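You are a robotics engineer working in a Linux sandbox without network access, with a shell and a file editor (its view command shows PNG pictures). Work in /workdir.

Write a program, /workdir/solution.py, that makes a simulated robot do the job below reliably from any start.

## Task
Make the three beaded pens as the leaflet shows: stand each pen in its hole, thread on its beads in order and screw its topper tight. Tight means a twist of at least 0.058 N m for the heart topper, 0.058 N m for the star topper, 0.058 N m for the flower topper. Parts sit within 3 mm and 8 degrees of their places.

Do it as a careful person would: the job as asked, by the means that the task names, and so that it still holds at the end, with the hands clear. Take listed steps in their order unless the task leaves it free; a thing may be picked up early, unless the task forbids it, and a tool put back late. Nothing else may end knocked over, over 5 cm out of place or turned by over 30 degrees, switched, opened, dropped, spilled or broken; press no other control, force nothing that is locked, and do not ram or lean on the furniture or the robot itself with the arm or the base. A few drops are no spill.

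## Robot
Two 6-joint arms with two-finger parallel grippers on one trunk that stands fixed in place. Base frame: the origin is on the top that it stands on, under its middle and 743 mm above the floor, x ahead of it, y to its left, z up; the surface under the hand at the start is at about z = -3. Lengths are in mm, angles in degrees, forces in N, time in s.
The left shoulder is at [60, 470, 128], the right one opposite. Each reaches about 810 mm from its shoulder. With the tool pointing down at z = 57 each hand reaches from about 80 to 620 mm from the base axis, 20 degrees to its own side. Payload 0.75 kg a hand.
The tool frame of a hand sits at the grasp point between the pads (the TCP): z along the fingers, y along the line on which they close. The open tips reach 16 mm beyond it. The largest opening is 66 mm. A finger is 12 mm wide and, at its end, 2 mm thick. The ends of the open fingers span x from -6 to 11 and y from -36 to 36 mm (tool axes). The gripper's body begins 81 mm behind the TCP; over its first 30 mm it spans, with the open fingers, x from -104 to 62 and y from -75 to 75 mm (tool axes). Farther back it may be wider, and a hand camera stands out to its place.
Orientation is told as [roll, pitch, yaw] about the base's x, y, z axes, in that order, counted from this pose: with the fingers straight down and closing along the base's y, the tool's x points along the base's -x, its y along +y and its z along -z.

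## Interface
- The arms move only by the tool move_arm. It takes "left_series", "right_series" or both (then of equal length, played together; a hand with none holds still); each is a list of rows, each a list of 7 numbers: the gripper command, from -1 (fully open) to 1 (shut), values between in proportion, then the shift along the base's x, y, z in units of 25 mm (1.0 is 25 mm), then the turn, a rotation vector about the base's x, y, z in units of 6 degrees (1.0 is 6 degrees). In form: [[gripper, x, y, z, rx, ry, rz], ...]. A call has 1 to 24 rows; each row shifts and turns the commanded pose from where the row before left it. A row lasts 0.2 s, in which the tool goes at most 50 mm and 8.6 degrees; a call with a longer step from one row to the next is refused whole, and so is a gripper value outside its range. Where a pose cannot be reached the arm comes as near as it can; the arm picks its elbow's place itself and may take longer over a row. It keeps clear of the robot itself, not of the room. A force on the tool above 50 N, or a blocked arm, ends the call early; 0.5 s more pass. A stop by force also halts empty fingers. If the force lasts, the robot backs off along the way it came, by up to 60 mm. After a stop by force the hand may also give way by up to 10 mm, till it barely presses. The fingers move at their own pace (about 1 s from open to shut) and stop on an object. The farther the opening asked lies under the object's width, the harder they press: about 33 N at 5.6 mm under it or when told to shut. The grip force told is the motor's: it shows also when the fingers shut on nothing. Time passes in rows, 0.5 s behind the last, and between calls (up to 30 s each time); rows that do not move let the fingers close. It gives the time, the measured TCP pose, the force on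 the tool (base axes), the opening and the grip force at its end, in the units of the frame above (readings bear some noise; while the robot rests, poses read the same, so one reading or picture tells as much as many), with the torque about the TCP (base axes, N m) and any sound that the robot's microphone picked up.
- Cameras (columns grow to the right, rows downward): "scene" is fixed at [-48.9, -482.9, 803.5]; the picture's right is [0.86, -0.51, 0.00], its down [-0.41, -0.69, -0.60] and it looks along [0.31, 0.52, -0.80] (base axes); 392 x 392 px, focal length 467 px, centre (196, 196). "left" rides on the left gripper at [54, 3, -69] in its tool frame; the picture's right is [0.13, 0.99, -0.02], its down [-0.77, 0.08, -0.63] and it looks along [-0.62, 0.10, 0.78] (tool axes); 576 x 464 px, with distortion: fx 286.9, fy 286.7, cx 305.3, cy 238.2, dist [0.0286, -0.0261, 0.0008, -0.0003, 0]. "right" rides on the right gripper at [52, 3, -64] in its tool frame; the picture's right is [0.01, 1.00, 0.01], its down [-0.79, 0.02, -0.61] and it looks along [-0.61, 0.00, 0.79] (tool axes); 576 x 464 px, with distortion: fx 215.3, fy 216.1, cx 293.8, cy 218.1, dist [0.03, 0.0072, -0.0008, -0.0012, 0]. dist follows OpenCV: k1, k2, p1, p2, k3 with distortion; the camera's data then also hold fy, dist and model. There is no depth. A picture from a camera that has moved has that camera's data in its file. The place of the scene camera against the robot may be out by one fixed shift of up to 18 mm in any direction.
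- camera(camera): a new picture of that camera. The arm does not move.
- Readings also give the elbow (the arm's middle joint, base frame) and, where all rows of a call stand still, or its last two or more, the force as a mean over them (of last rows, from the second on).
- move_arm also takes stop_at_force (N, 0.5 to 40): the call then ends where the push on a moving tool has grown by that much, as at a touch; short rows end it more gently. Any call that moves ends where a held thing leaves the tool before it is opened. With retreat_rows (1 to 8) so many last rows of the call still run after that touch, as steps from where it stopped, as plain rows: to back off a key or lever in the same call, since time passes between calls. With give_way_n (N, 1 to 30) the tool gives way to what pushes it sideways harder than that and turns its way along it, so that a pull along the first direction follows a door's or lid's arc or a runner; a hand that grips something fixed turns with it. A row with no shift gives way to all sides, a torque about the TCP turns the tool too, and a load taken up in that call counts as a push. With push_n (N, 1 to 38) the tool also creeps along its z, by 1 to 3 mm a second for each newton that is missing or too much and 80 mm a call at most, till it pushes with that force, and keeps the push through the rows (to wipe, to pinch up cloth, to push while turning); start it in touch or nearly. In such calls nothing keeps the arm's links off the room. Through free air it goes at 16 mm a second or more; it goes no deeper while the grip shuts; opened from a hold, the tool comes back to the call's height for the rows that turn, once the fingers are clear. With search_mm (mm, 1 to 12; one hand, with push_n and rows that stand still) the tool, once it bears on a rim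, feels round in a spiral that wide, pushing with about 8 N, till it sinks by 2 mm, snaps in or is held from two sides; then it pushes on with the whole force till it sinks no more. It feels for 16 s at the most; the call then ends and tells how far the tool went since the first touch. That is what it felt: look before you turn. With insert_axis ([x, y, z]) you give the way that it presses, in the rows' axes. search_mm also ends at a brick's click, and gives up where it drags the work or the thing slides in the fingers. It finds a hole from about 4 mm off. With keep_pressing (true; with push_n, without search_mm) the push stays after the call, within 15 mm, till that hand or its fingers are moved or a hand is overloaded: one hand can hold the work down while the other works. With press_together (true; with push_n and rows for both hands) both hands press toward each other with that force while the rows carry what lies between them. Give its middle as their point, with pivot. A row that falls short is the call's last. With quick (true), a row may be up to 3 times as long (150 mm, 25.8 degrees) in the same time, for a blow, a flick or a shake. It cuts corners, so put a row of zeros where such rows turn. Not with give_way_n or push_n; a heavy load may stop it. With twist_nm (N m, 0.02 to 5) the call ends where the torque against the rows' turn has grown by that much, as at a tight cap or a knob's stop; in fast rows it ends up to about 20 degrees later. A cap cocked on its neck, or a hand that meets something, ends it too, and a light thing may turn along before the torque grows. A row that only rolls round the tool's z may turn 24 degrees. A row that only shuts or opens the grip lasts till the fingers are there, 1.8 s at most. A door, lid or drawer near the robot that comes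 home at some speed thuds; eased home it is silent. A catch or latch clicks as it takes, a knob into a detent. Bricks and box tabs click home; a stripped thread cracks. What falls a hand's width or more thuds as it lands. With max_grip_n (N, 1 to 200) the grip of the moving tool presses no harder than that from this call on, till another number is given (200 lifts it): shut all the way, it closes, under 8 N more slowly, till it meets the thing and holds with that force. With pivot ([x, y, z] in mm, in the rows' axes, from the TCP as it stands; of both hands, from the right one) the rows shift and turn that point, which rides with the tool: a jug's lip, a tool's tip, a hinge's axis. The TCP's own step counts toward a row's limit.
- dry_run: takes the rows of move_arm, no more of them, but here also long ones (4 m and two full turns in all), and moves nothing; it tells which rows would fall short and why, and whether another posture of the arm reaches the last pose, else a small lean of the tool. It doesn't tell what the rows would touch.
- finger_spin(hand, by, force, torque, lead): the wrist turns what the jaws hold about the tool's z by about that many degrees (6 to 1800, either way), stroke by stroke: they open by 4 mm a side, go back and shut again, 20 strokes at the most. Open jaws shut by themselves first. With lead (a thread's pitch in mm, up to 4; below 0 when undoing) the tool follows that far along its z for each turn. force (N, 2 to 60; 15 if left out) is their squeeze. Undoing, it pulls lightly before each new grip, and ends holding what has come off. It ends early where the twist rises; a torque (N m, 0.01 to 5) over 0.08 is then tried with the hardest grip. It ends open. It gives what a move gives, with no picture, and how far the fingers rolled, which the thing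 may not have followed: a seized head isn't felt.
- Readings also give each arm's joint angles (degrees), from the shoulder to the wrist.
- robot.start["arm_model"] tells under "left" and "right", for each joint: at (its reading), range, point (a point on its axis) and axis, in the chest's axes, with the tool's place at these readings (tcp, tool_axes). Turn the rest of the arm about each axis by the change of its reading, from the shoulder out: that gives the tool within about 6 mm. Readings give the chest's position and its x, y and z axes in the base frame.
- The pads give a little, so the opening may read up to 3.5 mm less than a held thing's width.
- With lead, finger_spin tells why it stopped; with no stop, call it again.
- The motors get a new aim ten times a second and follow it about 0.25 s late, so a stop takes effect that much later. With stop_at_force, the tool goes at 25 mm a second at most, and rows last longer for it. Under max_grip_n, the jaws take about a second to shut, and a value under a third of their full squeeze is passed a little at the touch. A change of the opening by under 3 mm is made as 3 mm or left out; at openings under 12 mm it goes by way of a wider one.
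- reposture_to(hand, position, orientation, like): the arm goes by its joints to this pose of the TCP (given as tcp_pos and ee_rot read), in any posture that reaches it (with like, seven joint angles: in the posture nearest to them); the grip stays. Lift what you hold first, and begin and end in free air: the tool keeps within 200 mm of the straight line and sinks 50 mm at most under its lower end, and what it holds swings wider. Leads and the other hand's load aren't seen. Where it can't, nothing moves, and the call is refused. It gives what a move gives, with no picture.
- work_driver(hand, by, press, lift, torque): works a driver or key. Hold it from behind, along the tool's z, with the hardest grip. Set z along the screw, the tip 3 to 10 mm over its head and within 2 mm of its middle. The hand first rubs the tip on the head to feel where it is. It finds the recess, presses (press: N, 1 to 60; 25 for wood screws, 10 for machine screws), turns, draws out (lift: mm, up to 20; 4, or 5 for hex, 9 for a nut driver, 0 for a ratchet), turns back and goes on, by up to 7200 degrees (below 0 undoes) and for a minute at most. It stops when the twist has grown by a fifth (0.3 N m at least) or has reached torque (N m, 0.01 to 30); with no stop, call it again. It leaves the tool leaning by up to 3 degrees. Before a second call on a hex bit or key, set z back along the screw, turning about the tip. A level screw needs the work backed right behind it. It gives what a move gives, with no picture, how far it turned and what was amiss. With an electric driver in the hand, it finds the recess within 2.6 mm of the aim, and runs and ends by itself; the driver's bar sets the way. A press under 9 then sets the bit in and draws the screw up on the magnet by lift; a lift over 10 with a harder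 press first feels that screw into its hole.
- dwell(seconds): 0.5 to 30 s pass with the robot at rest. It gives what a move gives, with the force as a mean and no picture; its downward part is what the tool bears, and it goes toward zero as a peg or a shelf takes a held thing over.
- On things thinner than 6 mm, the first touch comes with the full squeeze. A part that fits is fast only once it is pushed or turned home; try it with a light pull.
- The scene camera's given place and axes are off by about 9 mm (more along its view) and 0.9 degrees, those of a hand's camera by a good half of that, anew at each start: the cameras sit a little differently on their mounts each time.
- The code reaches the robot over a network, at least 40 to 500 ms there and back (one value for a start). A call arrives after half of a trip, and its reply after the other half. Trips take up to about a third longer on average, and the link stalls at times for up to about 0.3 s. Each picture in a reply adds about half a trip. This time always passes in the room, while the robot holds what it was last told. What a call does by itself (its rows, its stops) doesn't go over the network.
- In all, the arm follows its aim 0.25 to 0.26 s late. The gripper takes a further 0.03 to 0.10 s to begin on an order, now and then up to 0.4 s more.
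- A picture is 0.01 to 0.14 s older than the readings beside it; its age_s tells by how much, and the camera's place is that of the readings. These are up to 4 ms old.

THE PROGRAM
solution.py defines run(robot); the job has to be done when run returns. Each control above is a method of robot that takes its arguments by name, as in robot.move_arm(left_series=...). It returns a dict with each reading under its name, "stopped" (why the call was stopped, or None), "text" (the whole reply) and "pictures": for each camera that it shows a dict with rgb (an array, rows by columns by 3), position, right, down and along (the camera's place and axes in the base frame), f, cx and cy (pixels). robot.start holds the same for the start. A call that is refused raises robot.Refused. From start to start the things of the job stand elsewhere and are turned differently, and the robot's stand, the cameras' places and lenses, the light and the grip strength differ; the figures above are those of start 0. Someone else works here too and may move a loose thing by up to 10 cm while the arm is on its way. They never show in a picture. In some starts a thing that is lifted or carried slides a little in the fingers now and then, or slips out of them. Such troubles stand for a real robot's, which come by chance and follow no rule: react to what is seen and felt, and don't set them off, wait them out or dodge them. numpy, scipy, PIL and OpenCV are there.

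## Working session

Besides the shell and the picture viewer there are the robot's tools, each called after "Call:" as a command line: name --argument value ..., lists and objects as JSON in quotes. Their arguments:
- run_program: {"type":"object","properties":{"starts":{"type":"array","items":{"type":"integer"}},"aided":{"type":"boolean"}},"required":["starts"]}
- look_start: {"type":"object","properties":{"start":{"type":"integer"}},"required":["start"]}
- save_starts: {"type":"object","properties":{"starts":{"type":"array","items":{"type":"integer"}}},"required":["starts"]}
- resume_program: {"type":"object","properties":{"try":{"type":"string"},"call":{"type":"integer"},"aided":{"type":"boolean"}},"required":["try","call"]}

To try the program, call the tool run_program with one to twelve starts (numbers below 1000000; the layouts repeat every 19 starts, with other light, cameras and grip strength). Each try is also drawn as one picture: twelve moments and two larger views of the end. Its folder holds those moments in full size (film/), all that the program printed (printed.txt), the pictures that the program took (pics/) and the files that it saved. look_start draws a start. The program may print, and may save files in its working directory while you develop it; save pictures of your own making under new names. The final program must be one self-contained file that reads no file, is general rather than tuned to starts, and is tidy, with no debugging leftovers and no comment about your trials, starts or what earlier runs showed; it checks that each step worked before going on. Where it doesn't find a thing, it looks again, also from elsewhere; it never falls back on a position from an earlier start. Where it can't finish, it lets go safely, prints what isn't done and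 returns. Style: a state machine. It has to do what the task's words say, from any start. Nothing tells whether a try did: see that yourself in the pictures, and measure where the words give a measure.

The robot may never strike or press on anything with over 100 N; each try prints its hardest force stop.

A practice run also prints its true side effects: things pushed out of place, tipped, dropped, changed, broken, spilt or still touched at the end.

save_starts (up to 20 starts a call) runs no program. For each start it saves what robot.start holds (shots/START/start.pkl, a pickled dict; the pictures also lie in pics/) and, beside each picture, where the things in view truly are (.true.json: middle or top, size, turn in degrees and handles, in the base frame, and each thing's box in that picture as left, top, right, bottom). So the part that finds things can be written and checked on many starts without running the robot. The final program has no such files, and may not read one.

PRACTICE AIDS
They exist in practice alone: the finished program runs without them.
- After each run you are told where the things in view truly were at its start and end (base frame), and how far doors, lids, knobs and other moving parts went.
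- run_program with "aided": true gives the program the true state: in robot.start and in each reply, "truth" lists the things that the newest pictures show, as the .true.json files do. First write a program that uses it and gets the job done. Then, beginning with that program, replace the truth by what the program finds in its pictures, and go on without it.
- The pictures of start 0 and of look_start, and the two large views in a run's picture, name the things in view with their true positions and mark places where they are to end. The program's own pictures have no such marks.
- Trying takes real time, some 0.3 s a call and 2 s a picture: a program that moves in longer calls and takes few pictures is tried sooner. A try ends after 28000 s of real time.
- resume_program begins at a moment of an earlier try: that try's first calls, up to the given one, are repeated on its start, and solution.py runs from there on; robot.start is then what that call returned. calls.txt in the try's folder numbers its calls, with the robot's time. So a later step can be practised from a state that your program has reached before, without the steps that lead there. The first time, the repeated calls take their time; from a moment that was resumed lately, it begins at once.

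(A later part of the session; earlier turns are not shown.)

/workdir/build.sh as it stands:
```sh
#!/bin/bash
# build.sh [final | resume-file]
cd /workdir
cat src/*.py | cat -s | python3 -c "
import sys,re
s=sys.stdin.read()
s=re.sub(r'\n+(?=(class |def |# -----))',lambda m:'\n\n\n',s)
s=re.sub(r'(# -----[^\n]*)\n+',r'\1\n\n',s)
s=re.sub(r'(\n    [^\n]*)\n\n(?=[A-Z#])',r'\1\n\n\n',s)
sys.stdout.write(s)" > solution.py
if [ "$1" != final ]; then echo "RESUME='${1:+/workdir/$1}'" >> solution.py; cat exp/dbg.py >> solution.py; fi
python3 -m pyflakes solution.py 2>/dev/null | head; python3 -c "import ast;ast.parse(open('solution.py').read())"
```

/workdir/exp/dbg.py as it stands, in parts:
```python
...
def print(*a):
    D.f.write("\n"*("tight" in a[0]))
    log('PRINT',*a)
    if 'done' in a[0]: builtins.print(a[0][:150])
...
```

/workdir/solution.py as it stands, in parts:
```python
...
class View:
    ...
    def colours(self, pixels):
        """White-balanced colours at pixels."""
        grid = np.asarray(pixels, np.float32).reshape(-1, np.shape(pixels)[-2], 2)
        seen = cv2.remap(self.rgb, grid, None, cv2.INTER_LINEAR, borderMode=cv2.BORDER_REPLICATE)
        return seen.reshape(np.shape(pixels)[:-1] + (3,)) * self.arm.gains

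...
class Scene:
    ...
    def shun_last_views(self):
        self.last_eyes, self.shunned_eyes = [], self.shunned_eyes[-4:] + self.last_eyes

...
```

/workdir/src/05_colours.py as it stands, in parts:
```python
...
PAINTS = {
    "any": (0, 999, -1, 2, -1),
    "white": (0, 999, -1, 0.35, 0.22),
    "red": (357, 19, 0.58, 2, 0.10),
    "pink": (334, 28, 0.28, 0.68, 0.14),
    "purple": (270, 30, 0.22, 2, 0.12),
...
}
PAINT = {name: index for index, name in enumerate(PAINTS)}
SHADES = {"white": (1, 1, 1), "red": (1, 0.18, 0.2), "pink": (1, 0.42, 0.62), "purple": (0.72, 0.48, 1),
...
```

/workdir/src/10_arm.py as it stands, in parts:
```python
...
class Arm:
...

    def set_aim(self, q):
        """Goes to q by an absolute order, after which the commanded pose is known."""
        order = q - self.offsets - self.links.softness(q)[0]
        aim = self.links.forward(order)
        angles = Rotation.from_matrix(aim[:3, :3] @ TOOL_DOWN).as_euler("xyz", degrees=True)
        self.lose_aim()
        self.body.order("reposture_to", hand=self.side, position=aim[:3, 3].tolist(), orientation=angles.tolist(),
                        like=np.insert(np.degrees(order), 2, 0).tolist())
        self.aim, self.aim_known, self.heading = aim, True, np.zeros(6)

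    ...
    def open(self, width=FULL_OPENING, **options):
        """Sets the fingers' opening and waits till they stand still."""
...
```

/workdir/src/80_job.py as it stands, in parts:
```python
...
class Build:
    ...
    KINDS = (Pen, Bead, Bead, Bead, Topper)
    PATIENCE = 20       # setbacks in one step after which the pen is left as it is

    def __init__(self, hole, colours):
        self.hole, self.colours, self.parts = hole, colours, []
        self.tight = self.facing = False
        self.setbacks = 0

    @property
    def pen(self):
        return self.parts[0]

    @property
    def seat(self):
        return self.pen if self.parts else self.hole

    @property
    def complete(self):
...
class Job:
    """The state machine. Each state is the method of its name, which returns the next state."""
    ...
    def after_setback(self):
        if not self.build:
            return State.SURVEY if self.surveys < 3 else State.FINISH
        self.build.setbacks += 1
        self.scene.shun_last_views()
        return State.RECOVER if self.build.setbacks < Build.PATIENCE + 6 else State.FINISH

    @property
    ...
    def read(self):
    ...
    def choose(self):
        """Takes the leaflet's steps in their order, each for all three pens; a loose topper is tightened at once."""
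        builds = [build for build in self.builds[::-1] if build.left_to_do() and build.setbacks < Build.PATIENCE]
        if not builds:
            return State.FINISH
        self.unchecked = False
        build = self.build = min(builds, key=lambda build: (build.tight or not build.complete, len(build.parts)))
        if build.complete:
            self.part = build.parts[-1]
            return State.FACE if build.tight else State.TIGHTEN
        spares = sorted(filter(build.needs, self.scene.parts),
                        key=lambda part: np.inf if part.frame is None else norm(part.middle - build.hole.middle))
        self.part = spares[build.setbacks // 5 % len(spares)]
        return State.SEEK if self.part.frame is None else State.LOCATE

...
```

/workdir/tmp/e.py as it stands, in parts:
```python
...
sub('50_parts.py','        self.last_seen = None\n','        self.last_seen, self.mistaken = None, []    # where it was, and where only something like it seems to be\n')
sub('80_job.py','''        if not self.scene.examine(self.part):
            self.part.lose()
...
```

View /workdir/tmp/m.png

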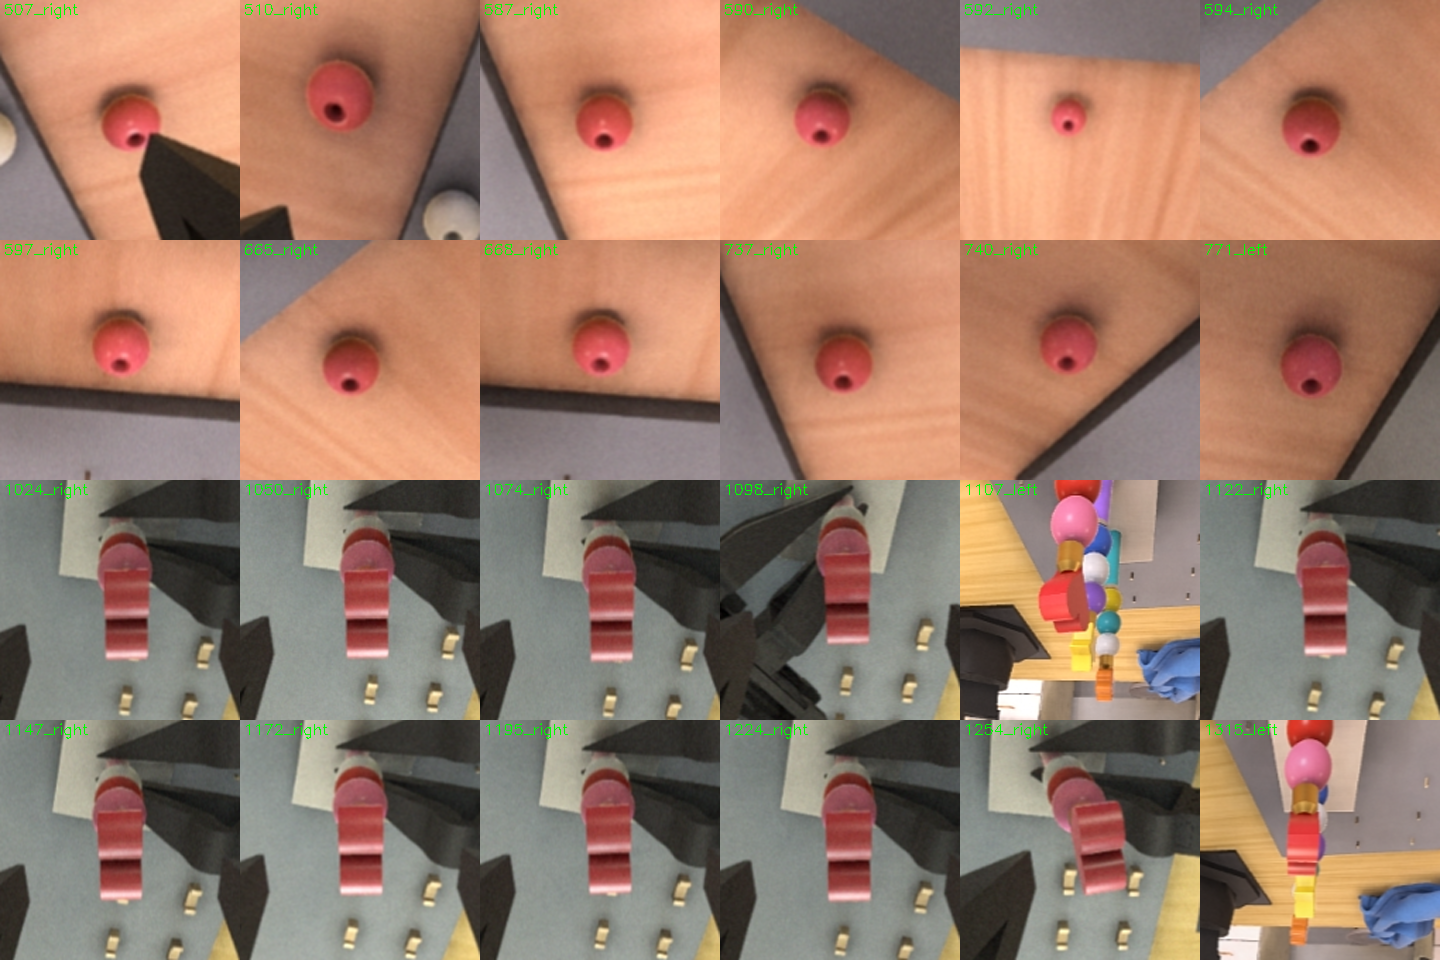

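```bash
cd /workdir && python3 - <<'E'
import cv2,numpy as np
np.set_printoptions(precision=2,suppress=True,linewidth=200)
m=cv2.imread('tmp/m.png')[:,:,::-1].astype(np.float32)
def hsv(c): return cv2.cvtColor(np.float32(c).reshape(1,-1,3),cv2.COLOR_RGB2HSV)[0]
B=[m[215:235,10:30],m[215:235,490:510],m[5:20,920:950],m[10:30,1100:1180],m[440:470,20:200],m[440:470,500:700]]
B=np.array([b.reshape(-1,3).mean(0) for b in B]); print(B); g=.5/np.median(B,0)
a=np.arange(24)*np.pi/12
for x,y,r in [(340,95,34),(604,122,28),(823,119,27),(1311,127,28),(121,347,28),(351,366,28),(601,345,28),(843,363,28),(1068,345,28)]:
    o=[]
    for k in (.83,1.2):
        h=hsv(m[np.int32(y+k*r*np.sin(a)),np.int32(x+k*r*np.cos(a))]*g); h[:,0]=(h[:,0]+180)%360-180
        o+=[np.percentile(h[:,0],[20,50,80]),np.percentile(h[:,1],[20,50,80])]
    print(*o)
g=.5/m[660:700,60:90].reshape(-1,3).mean(0)
h=hsv(m[575:655,110:145].reshape(-1,3)*g); h[:,0]=(h[:,0]+180)%360-180; print('heart',np.percentile(h,[10,30,50,80],axis=0).T)
E
grep -n "palette\|likeness(" solution.py; sed -n '/^class View/,/^def /p' solution.py | sed -n '/def colours/,$p' | head -40; sed -n '/^class Chart/,/^# ---/p' solution.py; sed -n '/^def edge_offsets\|^def contrast/,/^# ---/p' solution.py | head -80
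```

```text
[[148.31 137.82 140.71]
 [165.16 152.97 157.42]
 [ 98.73  88.82  89.09]
 [124.   112.35 113.38]
 [157.18 144.74 148.29]
 [144.2  132.58 135.81]]
[4.09 5.77 6.81] [0.6  0.61 0.63] [18.79 20.67 22.47] [0.44 0.46 0.48]
[ 1.37  7.87 11.73] [0.61 0.67 0.72] [20.16 23.72 24.37] [0.42 0.45 0.52]
[-1.54  2.91  8.45] [0.56 0.61 0.65] [21.56 23.02 23.61] [0.46 0.48 0.52]
[ 0.8   5.45 13.19] [0.57 0.67 0.74] [20.81 22.93 24.08] [0.42 0.47 0.53]
[-1.62  3.73 10.39] [0.57 0.61 0.7 ] [21.27 23.68 24.7 ] [0.45 0.48 0.53]
[ 0.27  6.44 15.48] [0.57 0.66 0.74] [20.81 23.98 24.96] [0.42 0.45 0.51]
[-2.49  3.43 12.15] [0.56 0.63 0.71] [19.18 21.16 23.78] [0.44 0.48 0.52]
[ 1.61  6.4  12.18] [0.61 0.68 0.72] [20.29 22.74 24.37] [0.43 0.47 0.55]
[-0.67  3.39  6.09] [0.57 0.61 0.64] [19.14 23.25 24.34] [0.47 0.48 0.5 ]
heart [[-4.37 -0.53  0.69  1.84]
 [ 0.35  0.52  0.57  0.63]
 [ 0.35  0.53  0.56  0.65]]
171:def likeness(colours, paints):
172:    """How well colours suit rows of a palette, from 0 to 1."""
311:        self.palette = np.array(list(PAINTS.values()), np.float32)
601:    def likeness(self, colours, paints):
602:        return likeness(colours, self.arm.palette[paints])
866:    suits = ndimage.maximum_filter1d(view.likeness(inner, paints[:, None]), 3, origin=1)
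868:             * (0.15 + suits) * (1.5 - view.likeness(outer, paints[:, None])))
992:            middle, tolerance, pale = arm.palette[paint, :3]
994:                arm.palette[paint, 2] = max(pale, saturation + 0.08)
1098:            [likeness(picture, np.array(PAINTS[name])) for name in names if name != "white"], 0), 1.2)
1263:            score = view.likeness(inner, paints) * (0.2 + 0.8 * ramp(contrast(inner, outer), 0.08, 0.12))
1264:            score = score * (1 - 0.6 * view.likeness(outer, paints) * (paints > PAINT["white"]))
1727:            suits = view.likeness(colours[:, None], np.arange(len(PAINTS)))
    def colours(self, pixels):
        """White-balanced colours at pixels."""
        grid = np.asarray(pixels, np.float32).reshape(-1, np.shape(pixels)[-2], 2)
        seen = cv2.remap(self.rgb, grid, None, cv2.INTER_LINEAR, borderMode=cv2.BORDER_REPLICATE)
        return seen.reshape(np.shape(pixels)[:-1] + (3,)) * self.arm.gains

    def on_plane(self, pixels, point, normal=EZ):
        rays = self.rays(pixels)
        return self.place + rays * ((point - self.place) @ normal / (rays @ normal))[..., None]


def meet(origins, rays, groups=None, weights=1.0):
class Chart:
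    """A map of the paints that stand out just above the work surface in some views."""

    CELL = 3.0

    def __init__(self, kit, views=()):
        x, y = np.meshgrid(np.arange(-120, 660, self.CELL), np.arange(-660, 660, self.CELL), indexing="ij")
        self.spots = np.stack([x, y, 0 * x], -1)
        self.spots[..., 2] = kit.floor(self.spots)
        self.paints, self.weight = np.zeros(x.shape + (len(PAINTS),), np.float32), np.zeros(x.shape, np.float32)
        self.views, self.given_up, self.ruled_out = [], np.zeros(x.shape, bool), np.zeros(x.shape, bool)
        for view in views:
            self.add(view)

    def add(self, view):
        self.views.append(view)
        points = self.spots + 9 * EZ
        away, pixels = points - view.place, view.project(points)
        seen = (norm(away) < 520) & (-unit(away)[..., 2] > 0.42) & view.shows(pixels)
        seen[seen] = ~view.hiding.hides(view.place, points[seen])
        if seen.any():
            colours, ground, difference = (field[seen] for field in standing_out(view, pixels, 23))
            suits = view.likeness(colours[:, None], np.arange(len(PAINTS)))
            suits *= ramp(difference, 0.07, 0.08)[:, None]
            suits[:, PAINT["white"]] *= colours.min(-1) > 0.9 * ground.min(-1)
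            weight = (np.minimum(view.grain(points[seen]) ** -2.0, 3) * unit(away[seen])[:, 2] ** 2
                      * view.arm.clarity ** 2)
            self.paints[seen] += suits * weight[:, None]
            self.weight[seen] += weight

    def peaks(self, part):
        """The spots at which a part's paint shows, the clearest first."""
        share = self.paints[..., PAINT[part.colour]] / np.maximum(self.weight, 1e-3)
        near, wide = (ndimage.gaussian_filter(share, k * part.BULK / self.CELL) for k in (0.5, 2))
        blob = near - 0.8 * wide
        found = (blob == ndimage.maximum_filter(blob, 7)) & (blob > 0.05) & ~self.ruled_out
        return self.spots[found][np.argsort(-blob[found])]

    def find(self, part, room, least=None):
        """The frame of a part that lies outside all things of a room and scores at least so much, or None."""
        spots = self.peaks(part)
        best, best_score = None, least or part.LIKELY
        spots = spots[room.free(spots + 9 * EZ) > 3]
        for guesses in itertools.chain(map(part.resting, spots[:14]), map(part.propped, spots[:4])):
            frame, score = part.found(guesses, self.views)
            if score > best_score and room.free(part.at(part.MIDDLE, frame)) > 3:
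                best, best_score = frame, score
            if best_score > part.LIKELY + 0.15:
                break
        return best

    def rule_out(self, point):
        self.ruled_out |= norm(self.spots[..., :2] - point[:2]) < 20

    def blank(self, near, room):
        """The nearest free spot that no view has shown yet, or None; each is offered once."""
        blank = ndimage.binary_erosion((self.weight < 0.05) & ~self.given_up, np.ones((4, 4)))
        spots = self.spots[::3, ::3][blank[::3, ::3]]
        spots = spots[np.argsort(norm(spots - near))]
        for some in np.array_split(spots, len(spots) // 500 + 1):
            for spot in some[room.free(some + 9 * EZ) > 8][:1]:
                self.given_up |= norm(self.spots - spot) < 40
                return spot
        return None


# --------------------------------------------------------------------------- keeping clear of things
def contrast(inner, outer):
    change = inner - outer
    return norm(change - 0.5 * change.mean(-1, keepdims=True))


def both_sides(profiles):
    """The mean colours just before and just behind each step of some profiles."""
    return ((profiles[:, :-6] + 2 * profiles[:, 1:-5] + 2 * profiles[:, 2:-4]) / 5,
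            (profiles[:, 6:] + 2 * profiles[:, 5:-1] + 2 * profiles[:, 4:-2]) / 5)


def edge_offsets(view, pixels, normals, paints, reach):
    """Where along its normal each outline pixel finds an edge, and how clear that edge is."""
    steps = np.arange(-reach - 2, reach + 2.01, 0.5)
    colours = view.colours(pixels[:, None] + normals[:, None] * steps[:, None])
    light = colours ** 2.2      # only in linear light does blur leave an edge in its place
    light *= np.ptp(colours, axis=1, keepdims=True) / (np.ptp(light, axis=1, keepdims=True) + 1e-6)
    inner, outer = both_sides(colours)
    strength, rise, offsets = contrast(inner, outer), contrast(*both_sides(light)), steps[3:-3]
    suits = ndimage.maximum_filter1d(view.likeness(inner, paints[:, None]), 3, origin=1)
    score = (np.sqrt(strength) * np.exp(-0.5 * (offsets / reach) ** 2)
             * (0.15 + suits) * (1.5 - view.likeness(outer, paints[:, None])))
    peak = (rise[:, 1:-1] >= rise[:, :-2]) & (rise[:, 1:-1] > rise[:, 2:])
    rows, best = np.arange(len(pixels)), (score[:, 1:-1] * peak).argmax(1) + 1
    before, top, after = (rise[rows, best + k] for k in (-1, 0, 1))
    between = np.clip((after - before) / np.maximum(4 * top - 2 * before - 2 * after, 1e-6), -0.5, 0.5)
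    clear = ramp(strength[rows, best], 0.045, 0.05) * peak.any(1) * (0.3 + 0.7 * suits[rows, best])
    return offsets[best] + 0.5 * between, clear


class Fit:
    """Fits the free values of outline(values, view) to the edges in some views.

    The values start at zero and are expected within about spread. share tells how much of the
    outline ends on an edge.
    """

    def __init__(self, views, outline, spread, reaches=(5, 3, 2, 1.5)):
        spread = np.asarray(spread, float)
        self.values, self.share = np.zeros(len(spread)), 0.0
        for reach in reaches:
            found = [self.measure(view, outline, spread, reach) for view in views]
            slopes, offsets, clear = (np.concatenate(part) for part in zip(*found))
            if len(offsets) < 6:
                return
            change = np.zeros(len(spread))
            for softness in np.geomspace(1.5 * reach, max(0.35 * reach, 0.7), 5):
                weights = clear / (1 + ((offsets - slopes @ change) / softness) ** 2) ** 2
                system = slopes.T * weights @ slopes + np.eye(len(spread))
                change = np.linalg.solve(system, slopes.T * weights @ offsets - self.values / spread)
            self.values = self.values + change * spread
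            self.share = np.mean(clear * (np.abs(offsets - slopes @ change) < 1.0))

    def measure(self, view, outline, spread, reach):
        points, outward, seen, paints = outline(self.values, view)
        seen = seen & view.sees(points)
        if not seen.any():
            return np.zeros((0, len(spread))), np.zeros(0), np.zeros(0)
        points, outward = points[seen], outward[seen]
        pixels = view.project(points)
        along = unit(view.project(points + 0.05 * unit(np.cross(outward, points - view.place))) - pixels)
        normals = unit(across(view.project(points + 0.05 * outward) - pixels, along))
        moved = [outline(self.values + step, view).points[seen] for step in np.diag(spread) * 1e-4]
        slopes = dot(view.project(np.array(moved)) - pixels, normals).T / 1e-4
        offsets, clear = edge_offsets(view, pixels, normals, paints[seen], reach)
        return slopes, offsets, clear


# --------------------------------------------------------------------------- the board and the stand
```

```bash
cd /workdir && python3 - <<'E'
def sub(f,a,b):
    p='src/'+f; s=open(p).read(); assert s.count(a)==1,(f,a,s.count(a)); open(p,'w').write(s.replace(a,b))
sub('05_colours.py',"PAINT = {name: index",'''# Gloss pales red toward pink, and a warm surface tints pink toward red; these wider ranges overlap.
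WIDE_PAINTS = {"red": (357, 19, 0.46, 2, 0.10), "pink": (340, 34, 0.28, 0.77, 0.14)}
PAINT = {name: index''')
sub('10_arm.py',"    def set_aim(self, q):",'''    def widen(self, paint):
        """Lets the camera take one paint, or None, in its wider range."""
        for name, wide in WIDE_PAINTS.items():
            self.palette[PAINT[name]] = wide if name == paint else PAINTS[name]

    def set_aim(self, q):''')
sub('80_job.py',"""        self.scene.shun_last_views()
""","""        self.scene.shun_last_views()
        self.suit_palettes()
""")
sub('80_job.py',"""    @property
    def carrier(self):""",'''    def suit_palettes(self):
        """After a setback, the cameras are less strict about the paint of the part at hand."""
        build = self.build
        for arm in self.arms:
            arm.widen(build.colours[len(build.parts) - build.complete] if build.setbacks else None)

    @property
    def carrier(self):''')
sub('80_job.py',"""        if build.complete:
            self.part = build.parts[-1]
""","""        self.suit_palettes()
        if build.complete:
            self.part = build.parts[-1]
""")
E
./build.sh && cat >> solution.py <<'E'
_ch=Job.choose
def _c(job):
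    for b in job.builds[1:]: b.setbacks=99
    return _ch(job)
Job.choose=_c
E
```

```text
(no output)
```

Call:
run_program --starts '[166,165]' --aided true

```text
start 166: the program ran to its end; ended at 889 s after 439 calls; force stops 0; side effects: none; picture: runs/060_start166/film.png
truly, at the start (base frame, mm): pink pen middle [283.0, 235.0, 23.0], turned -94.0 degrees; white bead middle [110.0, -85.0, 7.0], turned -139.0 degrees; red bead middle [410.0, -216.0, 7.0], turned 179.0 degrees; pink bead middle [148.0, -142.0, 7.0], turned 33.0 degrees; teal pen middle [286.0, 286.0, 23.0], turned -94.0 degrees; blue bead middle [195.0, 23.0, 18.0], turned 46.0 degrees; white bead middle [354.0, -185.0, 18.0], turned 60.0 degrees; teal bead middle [281.0, -298.0, 7.0], turned 138.0 degrees; purple pen middle [280.0, 184.0, 23.0], turned -94.0 degrees; yellow bead middle [425.0, 21.0, 7.0], turned 33.0 degrees; purple bead middle [156.0, -193.0, 7.0], turned 29.0 degrees; white bead middle [190.0, -168.0, 18.0], turned -113.0 degrees; heart topper middle [272.0, -180.0, 15.0], turned -82.0 degrees; star topper middle [79.0, 149.0, 4.0], turned -60.0 degrees; flower topper middle [117.0, -30.0, 4.0], turned 108.0 degrees; pen stand middle [296.0, 36.0, 30.0], turned -94.0 degrees
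truly, at the end (base frame, mm): pink pen middle [297.0, 102.0, 84.0], turned 11.0 degrees; white bead middle [296.0, 102.0, 103.0], turned -50.0 degrees; red bead middle [296.0, 102.0, 120.0], turned 151.0 degrees; pink bead middle [295.0, 102.0, 137.0], turned 123.0 degrees; teal pen middle [285.0, 286.0, 23.0], turned -94.0 degrees; blue bead middle [195.0, 23.0, 18.0], turned 46.0 degrees; white bead middle [353.0, -184.0, 18.0], turned 60.0 degrees; teal bead middle [281.0, -298.0, 7.0], turned 138.0 degrees; purple pen middle [279.0, 184.0, 23.0], turned -94.0 degrees; yellow bead middle [425.0, 21.0, 7.0], turned 33.0 degrees; purple bead middle [156.0, -193.0, 7.0], turned 29.0 degrees; white bead middle [189.0, -168.0, 18.0], turned -113.0 degrees; heart topper middle [295.0, 102.0, 162.0], turned -94.0 degrees; star topper middle [79.0, 149.0, 4.0], turned -60.0 degrees; flower topper middle [117.0, -30.0, 4.0], turned 108.0 degrees; blue towel middle [344.0, -456.0, 23.0], its own corners [[265.0, -399.0, 1.0], [321.0, -547.0, 1.0], [274.0, -537.0, 36.0], [460.0, -336.0, 1.0]], 25% lying open
not done: fit the teal pen, fit the blue bead, fit the white bead, fit the teal bead, fit the star topper, tighten the star topper, turn the star topp

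start 165: the program ran to its end; ended at 702 s after 381 calls; force stops 0; side effects: none; picture: runs/060_start165/film.png
truly, at the start (base frame, mm): pink pen middle [301.0, 97.0, 19.0], turned -89.0 degrees; white bead middle [182.0, -347.0, 4.0], turned -160.0 degrees; red bead middle [457.0, -361.0, 4.0], turned -95.0 degrees; pink bead middle [193.0, -108.0, 4.0], turned 0.0 degrees; purple pen middle [302.0, 47.0, 19.0], turned -89.0 degrees; blue bead middle [185.0, -208.0, 4.0], turned 1.0 degrees; white bead middle [409.0, -44.0, 15.0], turned 66.0 degrees; purple bead middle [156.0, -113.0, 4.0], turned 169.0 degrees; teal pen middle [300.0, 147.0, 19.0], turned -89.0 degrees; yellow bead middle [453.0, -178.0, 4.0], turned 93.0 degrees; teal bead middle [200.0, -274.0, 4.0], turned 7.0 degrees; white bead middle [297.0, -278.0, 15.0], turned 36.0 degrees; heart topper middle [137.0, -147.0, 1.0], turned -2.0 degrees; star topper middle [156.0, 44.0, 1.0], turned 134.0 degrees; flower topper middle [262.0, -115.0, 12.0], turned 170.0 degrees; pen stand middle [331.0, -95.0, 26.0], turned -89.0 degrees
truly, at the end (base frame, mm): pink pen middle [329.0, -33.0, 79.0], turned -142.0 degrees; white bead middle [182.0, -347.0, 4.0], turned -160.0 degrees; red bead middle [327.0, -34.0, 114.0], turned -74.0 degrees; pink bead middle [327.0, -34.0, 131.0], turned -46.0 degrees; purple pen middle [302.0, 47.0, 19.0], turned -89.0 degrees; blue bead middle [185.0, -208.0, 4.0], turned 1.0 degrees; white bead middle [328.0, -33.0, 97.0], turned 59.0 degrees; purple bead middle [156.0, -113.0, 4.0], turned 169.0 degrees; teal pen middle [300.0, 147.0, 19.0], turned -89.0 degrees; yellow bead middle [453.0, -178.0, 4.0], turned 93.0 degrees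; teal bead middle [200.0, -274.0, 4.0], turned 7.0 degrees; white bead middle [297.0, -278.0, 15.0], turned 36.0 degrees; heart topper middle [327.0, -34.0, 155.0], turned -90.0 degrees; star topper middle [156.0, 44.0, 1.0], turned 134.0 degrees; flower topper middle [262.0, -115.0, 12.0], turned 170.0 degrees; teal t-shirt middle [398.0, 417.0, 30.0], its own corners (two of the hem, then the upper outer ends) [[317.0, 419.0, -3.0], [392.0, 439.0, -4.0], [416.0, 319.0, -4.0], [335.0, 488.0, -2.0]], the middle of its top edge [491.0, 366.0, -3.0], 17% lying open
not done: fit the purple pen, fit the blue bead, fit the white bead, fit the purple bead, fit the star topper, tighten the star topper, turn the star
```

```bash
cd /workdir && ./build.sh final; grep -a "PRINT\|refound pink bead" runs/060_start166/log.txt | cut -c1-150; grep -a "PRINT\|above\|TIGHTEN\|FACE" runs/060_start165/log.txt | cut -c1-150 | tail -12
```

```text
 161    346 PRINT locate: the red bead has to be looked for anew
 221    475     refound pink bead 0.29 [ 144.3 -140.2    6.7] tilt 0 | err [ 0.3  0.3 -0.7] tilt 0
 221    475 PRINT locate: the pink bead has to be looked for anew
 230    498     refound pink bead 0.78 [ 144.  -140.8    7.5] tilt 0 | err [-0.  -0.3  0.1] tilt 0
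 253    547     refound pink bead 0.82 [292.8 101.8 180.3] tilt 0 | err [-0.2  1.3 -0.1] tilt 0
 257    551     refound pink bead 0.79 [293.3 101.7 163.4] tilt 1 | err [ 0.3  1.2 -0. ] tilt 1
 261    556     refound pink bead 0.78 [293.7 102.3 148.8] tilt 1 | err [-0.3  0.8  0.4] tilt 1
 269    568     refound pink bead 0.94 [292.9 103.3 138.2] tilt 1 | err [-0.1  0.8 -0.2] tilt 2
 424    846 PRINT the heart topper is tight at 0.13 N m
 439    889 PRINT not done: fit the teal pen, fit the blue bead, fit the white bead, fit the teal bead, fit the star topper, tighten the star topper, 
  73    147   above [298.8  96.2  20.7] tilt 90 | err [1.  0.5 0.8] tilt 90
 112    220   above [406.4 -45.7  15.3] tilt 0 | err [ 0.6 -0.4 -0.6] tilt 0
 151    290   above [ 453.  -362.8    4.7] tilt 0 | err [-0.8 -0.5 -0.2] tilt 0
 187    352   above [ 189.8 -108.6    4.9] tilt 0 | err [-0.   0.7 -0. ] tilt 0
 225    420   above [ 133.3 -147.1    1.5] tilt 89 | err [-0.4  1.2 -0.4] tilt 90
 255    478 TIGHTEN heart topper cpu 40 mem 254
 270    516   above [324.3 -36.1 157.6] tilt 2 | err [ 0.5  0.2 -0.3] tilt 1
 365    656 PRINT the heart topper is tight at 0.13 N m
 4 373    680 FACE heart topper cpu 42 mem 254
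 381    702 PRINT not done: fit the purple pen, fit the blue bead, fit the white bead, fit the purple bead, fit the star topper, tighten the star topp
```

```bash
cd /workdir && ./build.sh final && diff tmp/final_C.py solution.py; grep -c "RESUME\|development\|truth" solution.py; cp solution.py tmp/final_D.py; grep -a "red bead" runs/060_start166/log.txt | head -6 | cut -c1-140
```

```text
155a156,157
> # Gloss pales red toward pink, and a warm surface tints pink toward red; these wider ranges overlap.
> WIDE_PAINTS = {"red": (357, 19, 0.46, 2, 0.10), "pink": (340, 34, 0.28, 0.77, 0.14)}
374a377,381
>     def widen(self, paint):
>         """Lets the camera take one paint, or None, in its wider range."""
>         for name, wide in WIDE_PAINTS.items():
>             self.palette[PAINT[name]] = wide if name == paint else PAINTS[name]
> 
2667a2675
>         self.suit_palettes()
2669a2678,2683
>     def suit_palettes(self):
>         """After a setback, the cameras are less strict about the paint of the part at hand."""
>         build = self.build
>         for arm in self.arms:
>             arm.widen(build.colours[len(build.parts) - build.complete] if build.setbacks else None)
> 
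2730a2745
>         self.suit_palettes()
0
 151    319 LOCATE red bead cpu 29 mem 246
 155    328     refound red bead 0.58 [ 406.9 -213.8    8. ] tilt 66 | err [0.9 0.7 0.6] tilt 114
 159    342     refound red bead 0.53 [ 407.  -213.6    7.9] tilt 67 | err [1.  0.9 0.5] tilt 114
 161    346     refound red bead 0.51 [ 407.1 -213.6    7.9] tilt 66 | err [1.1 0.9 0.5] tilt 114
 161    346 PRINT locate: the red bead has to be looked for anew
 161    346 RECOVER red bead cpu 30 mem 246
```

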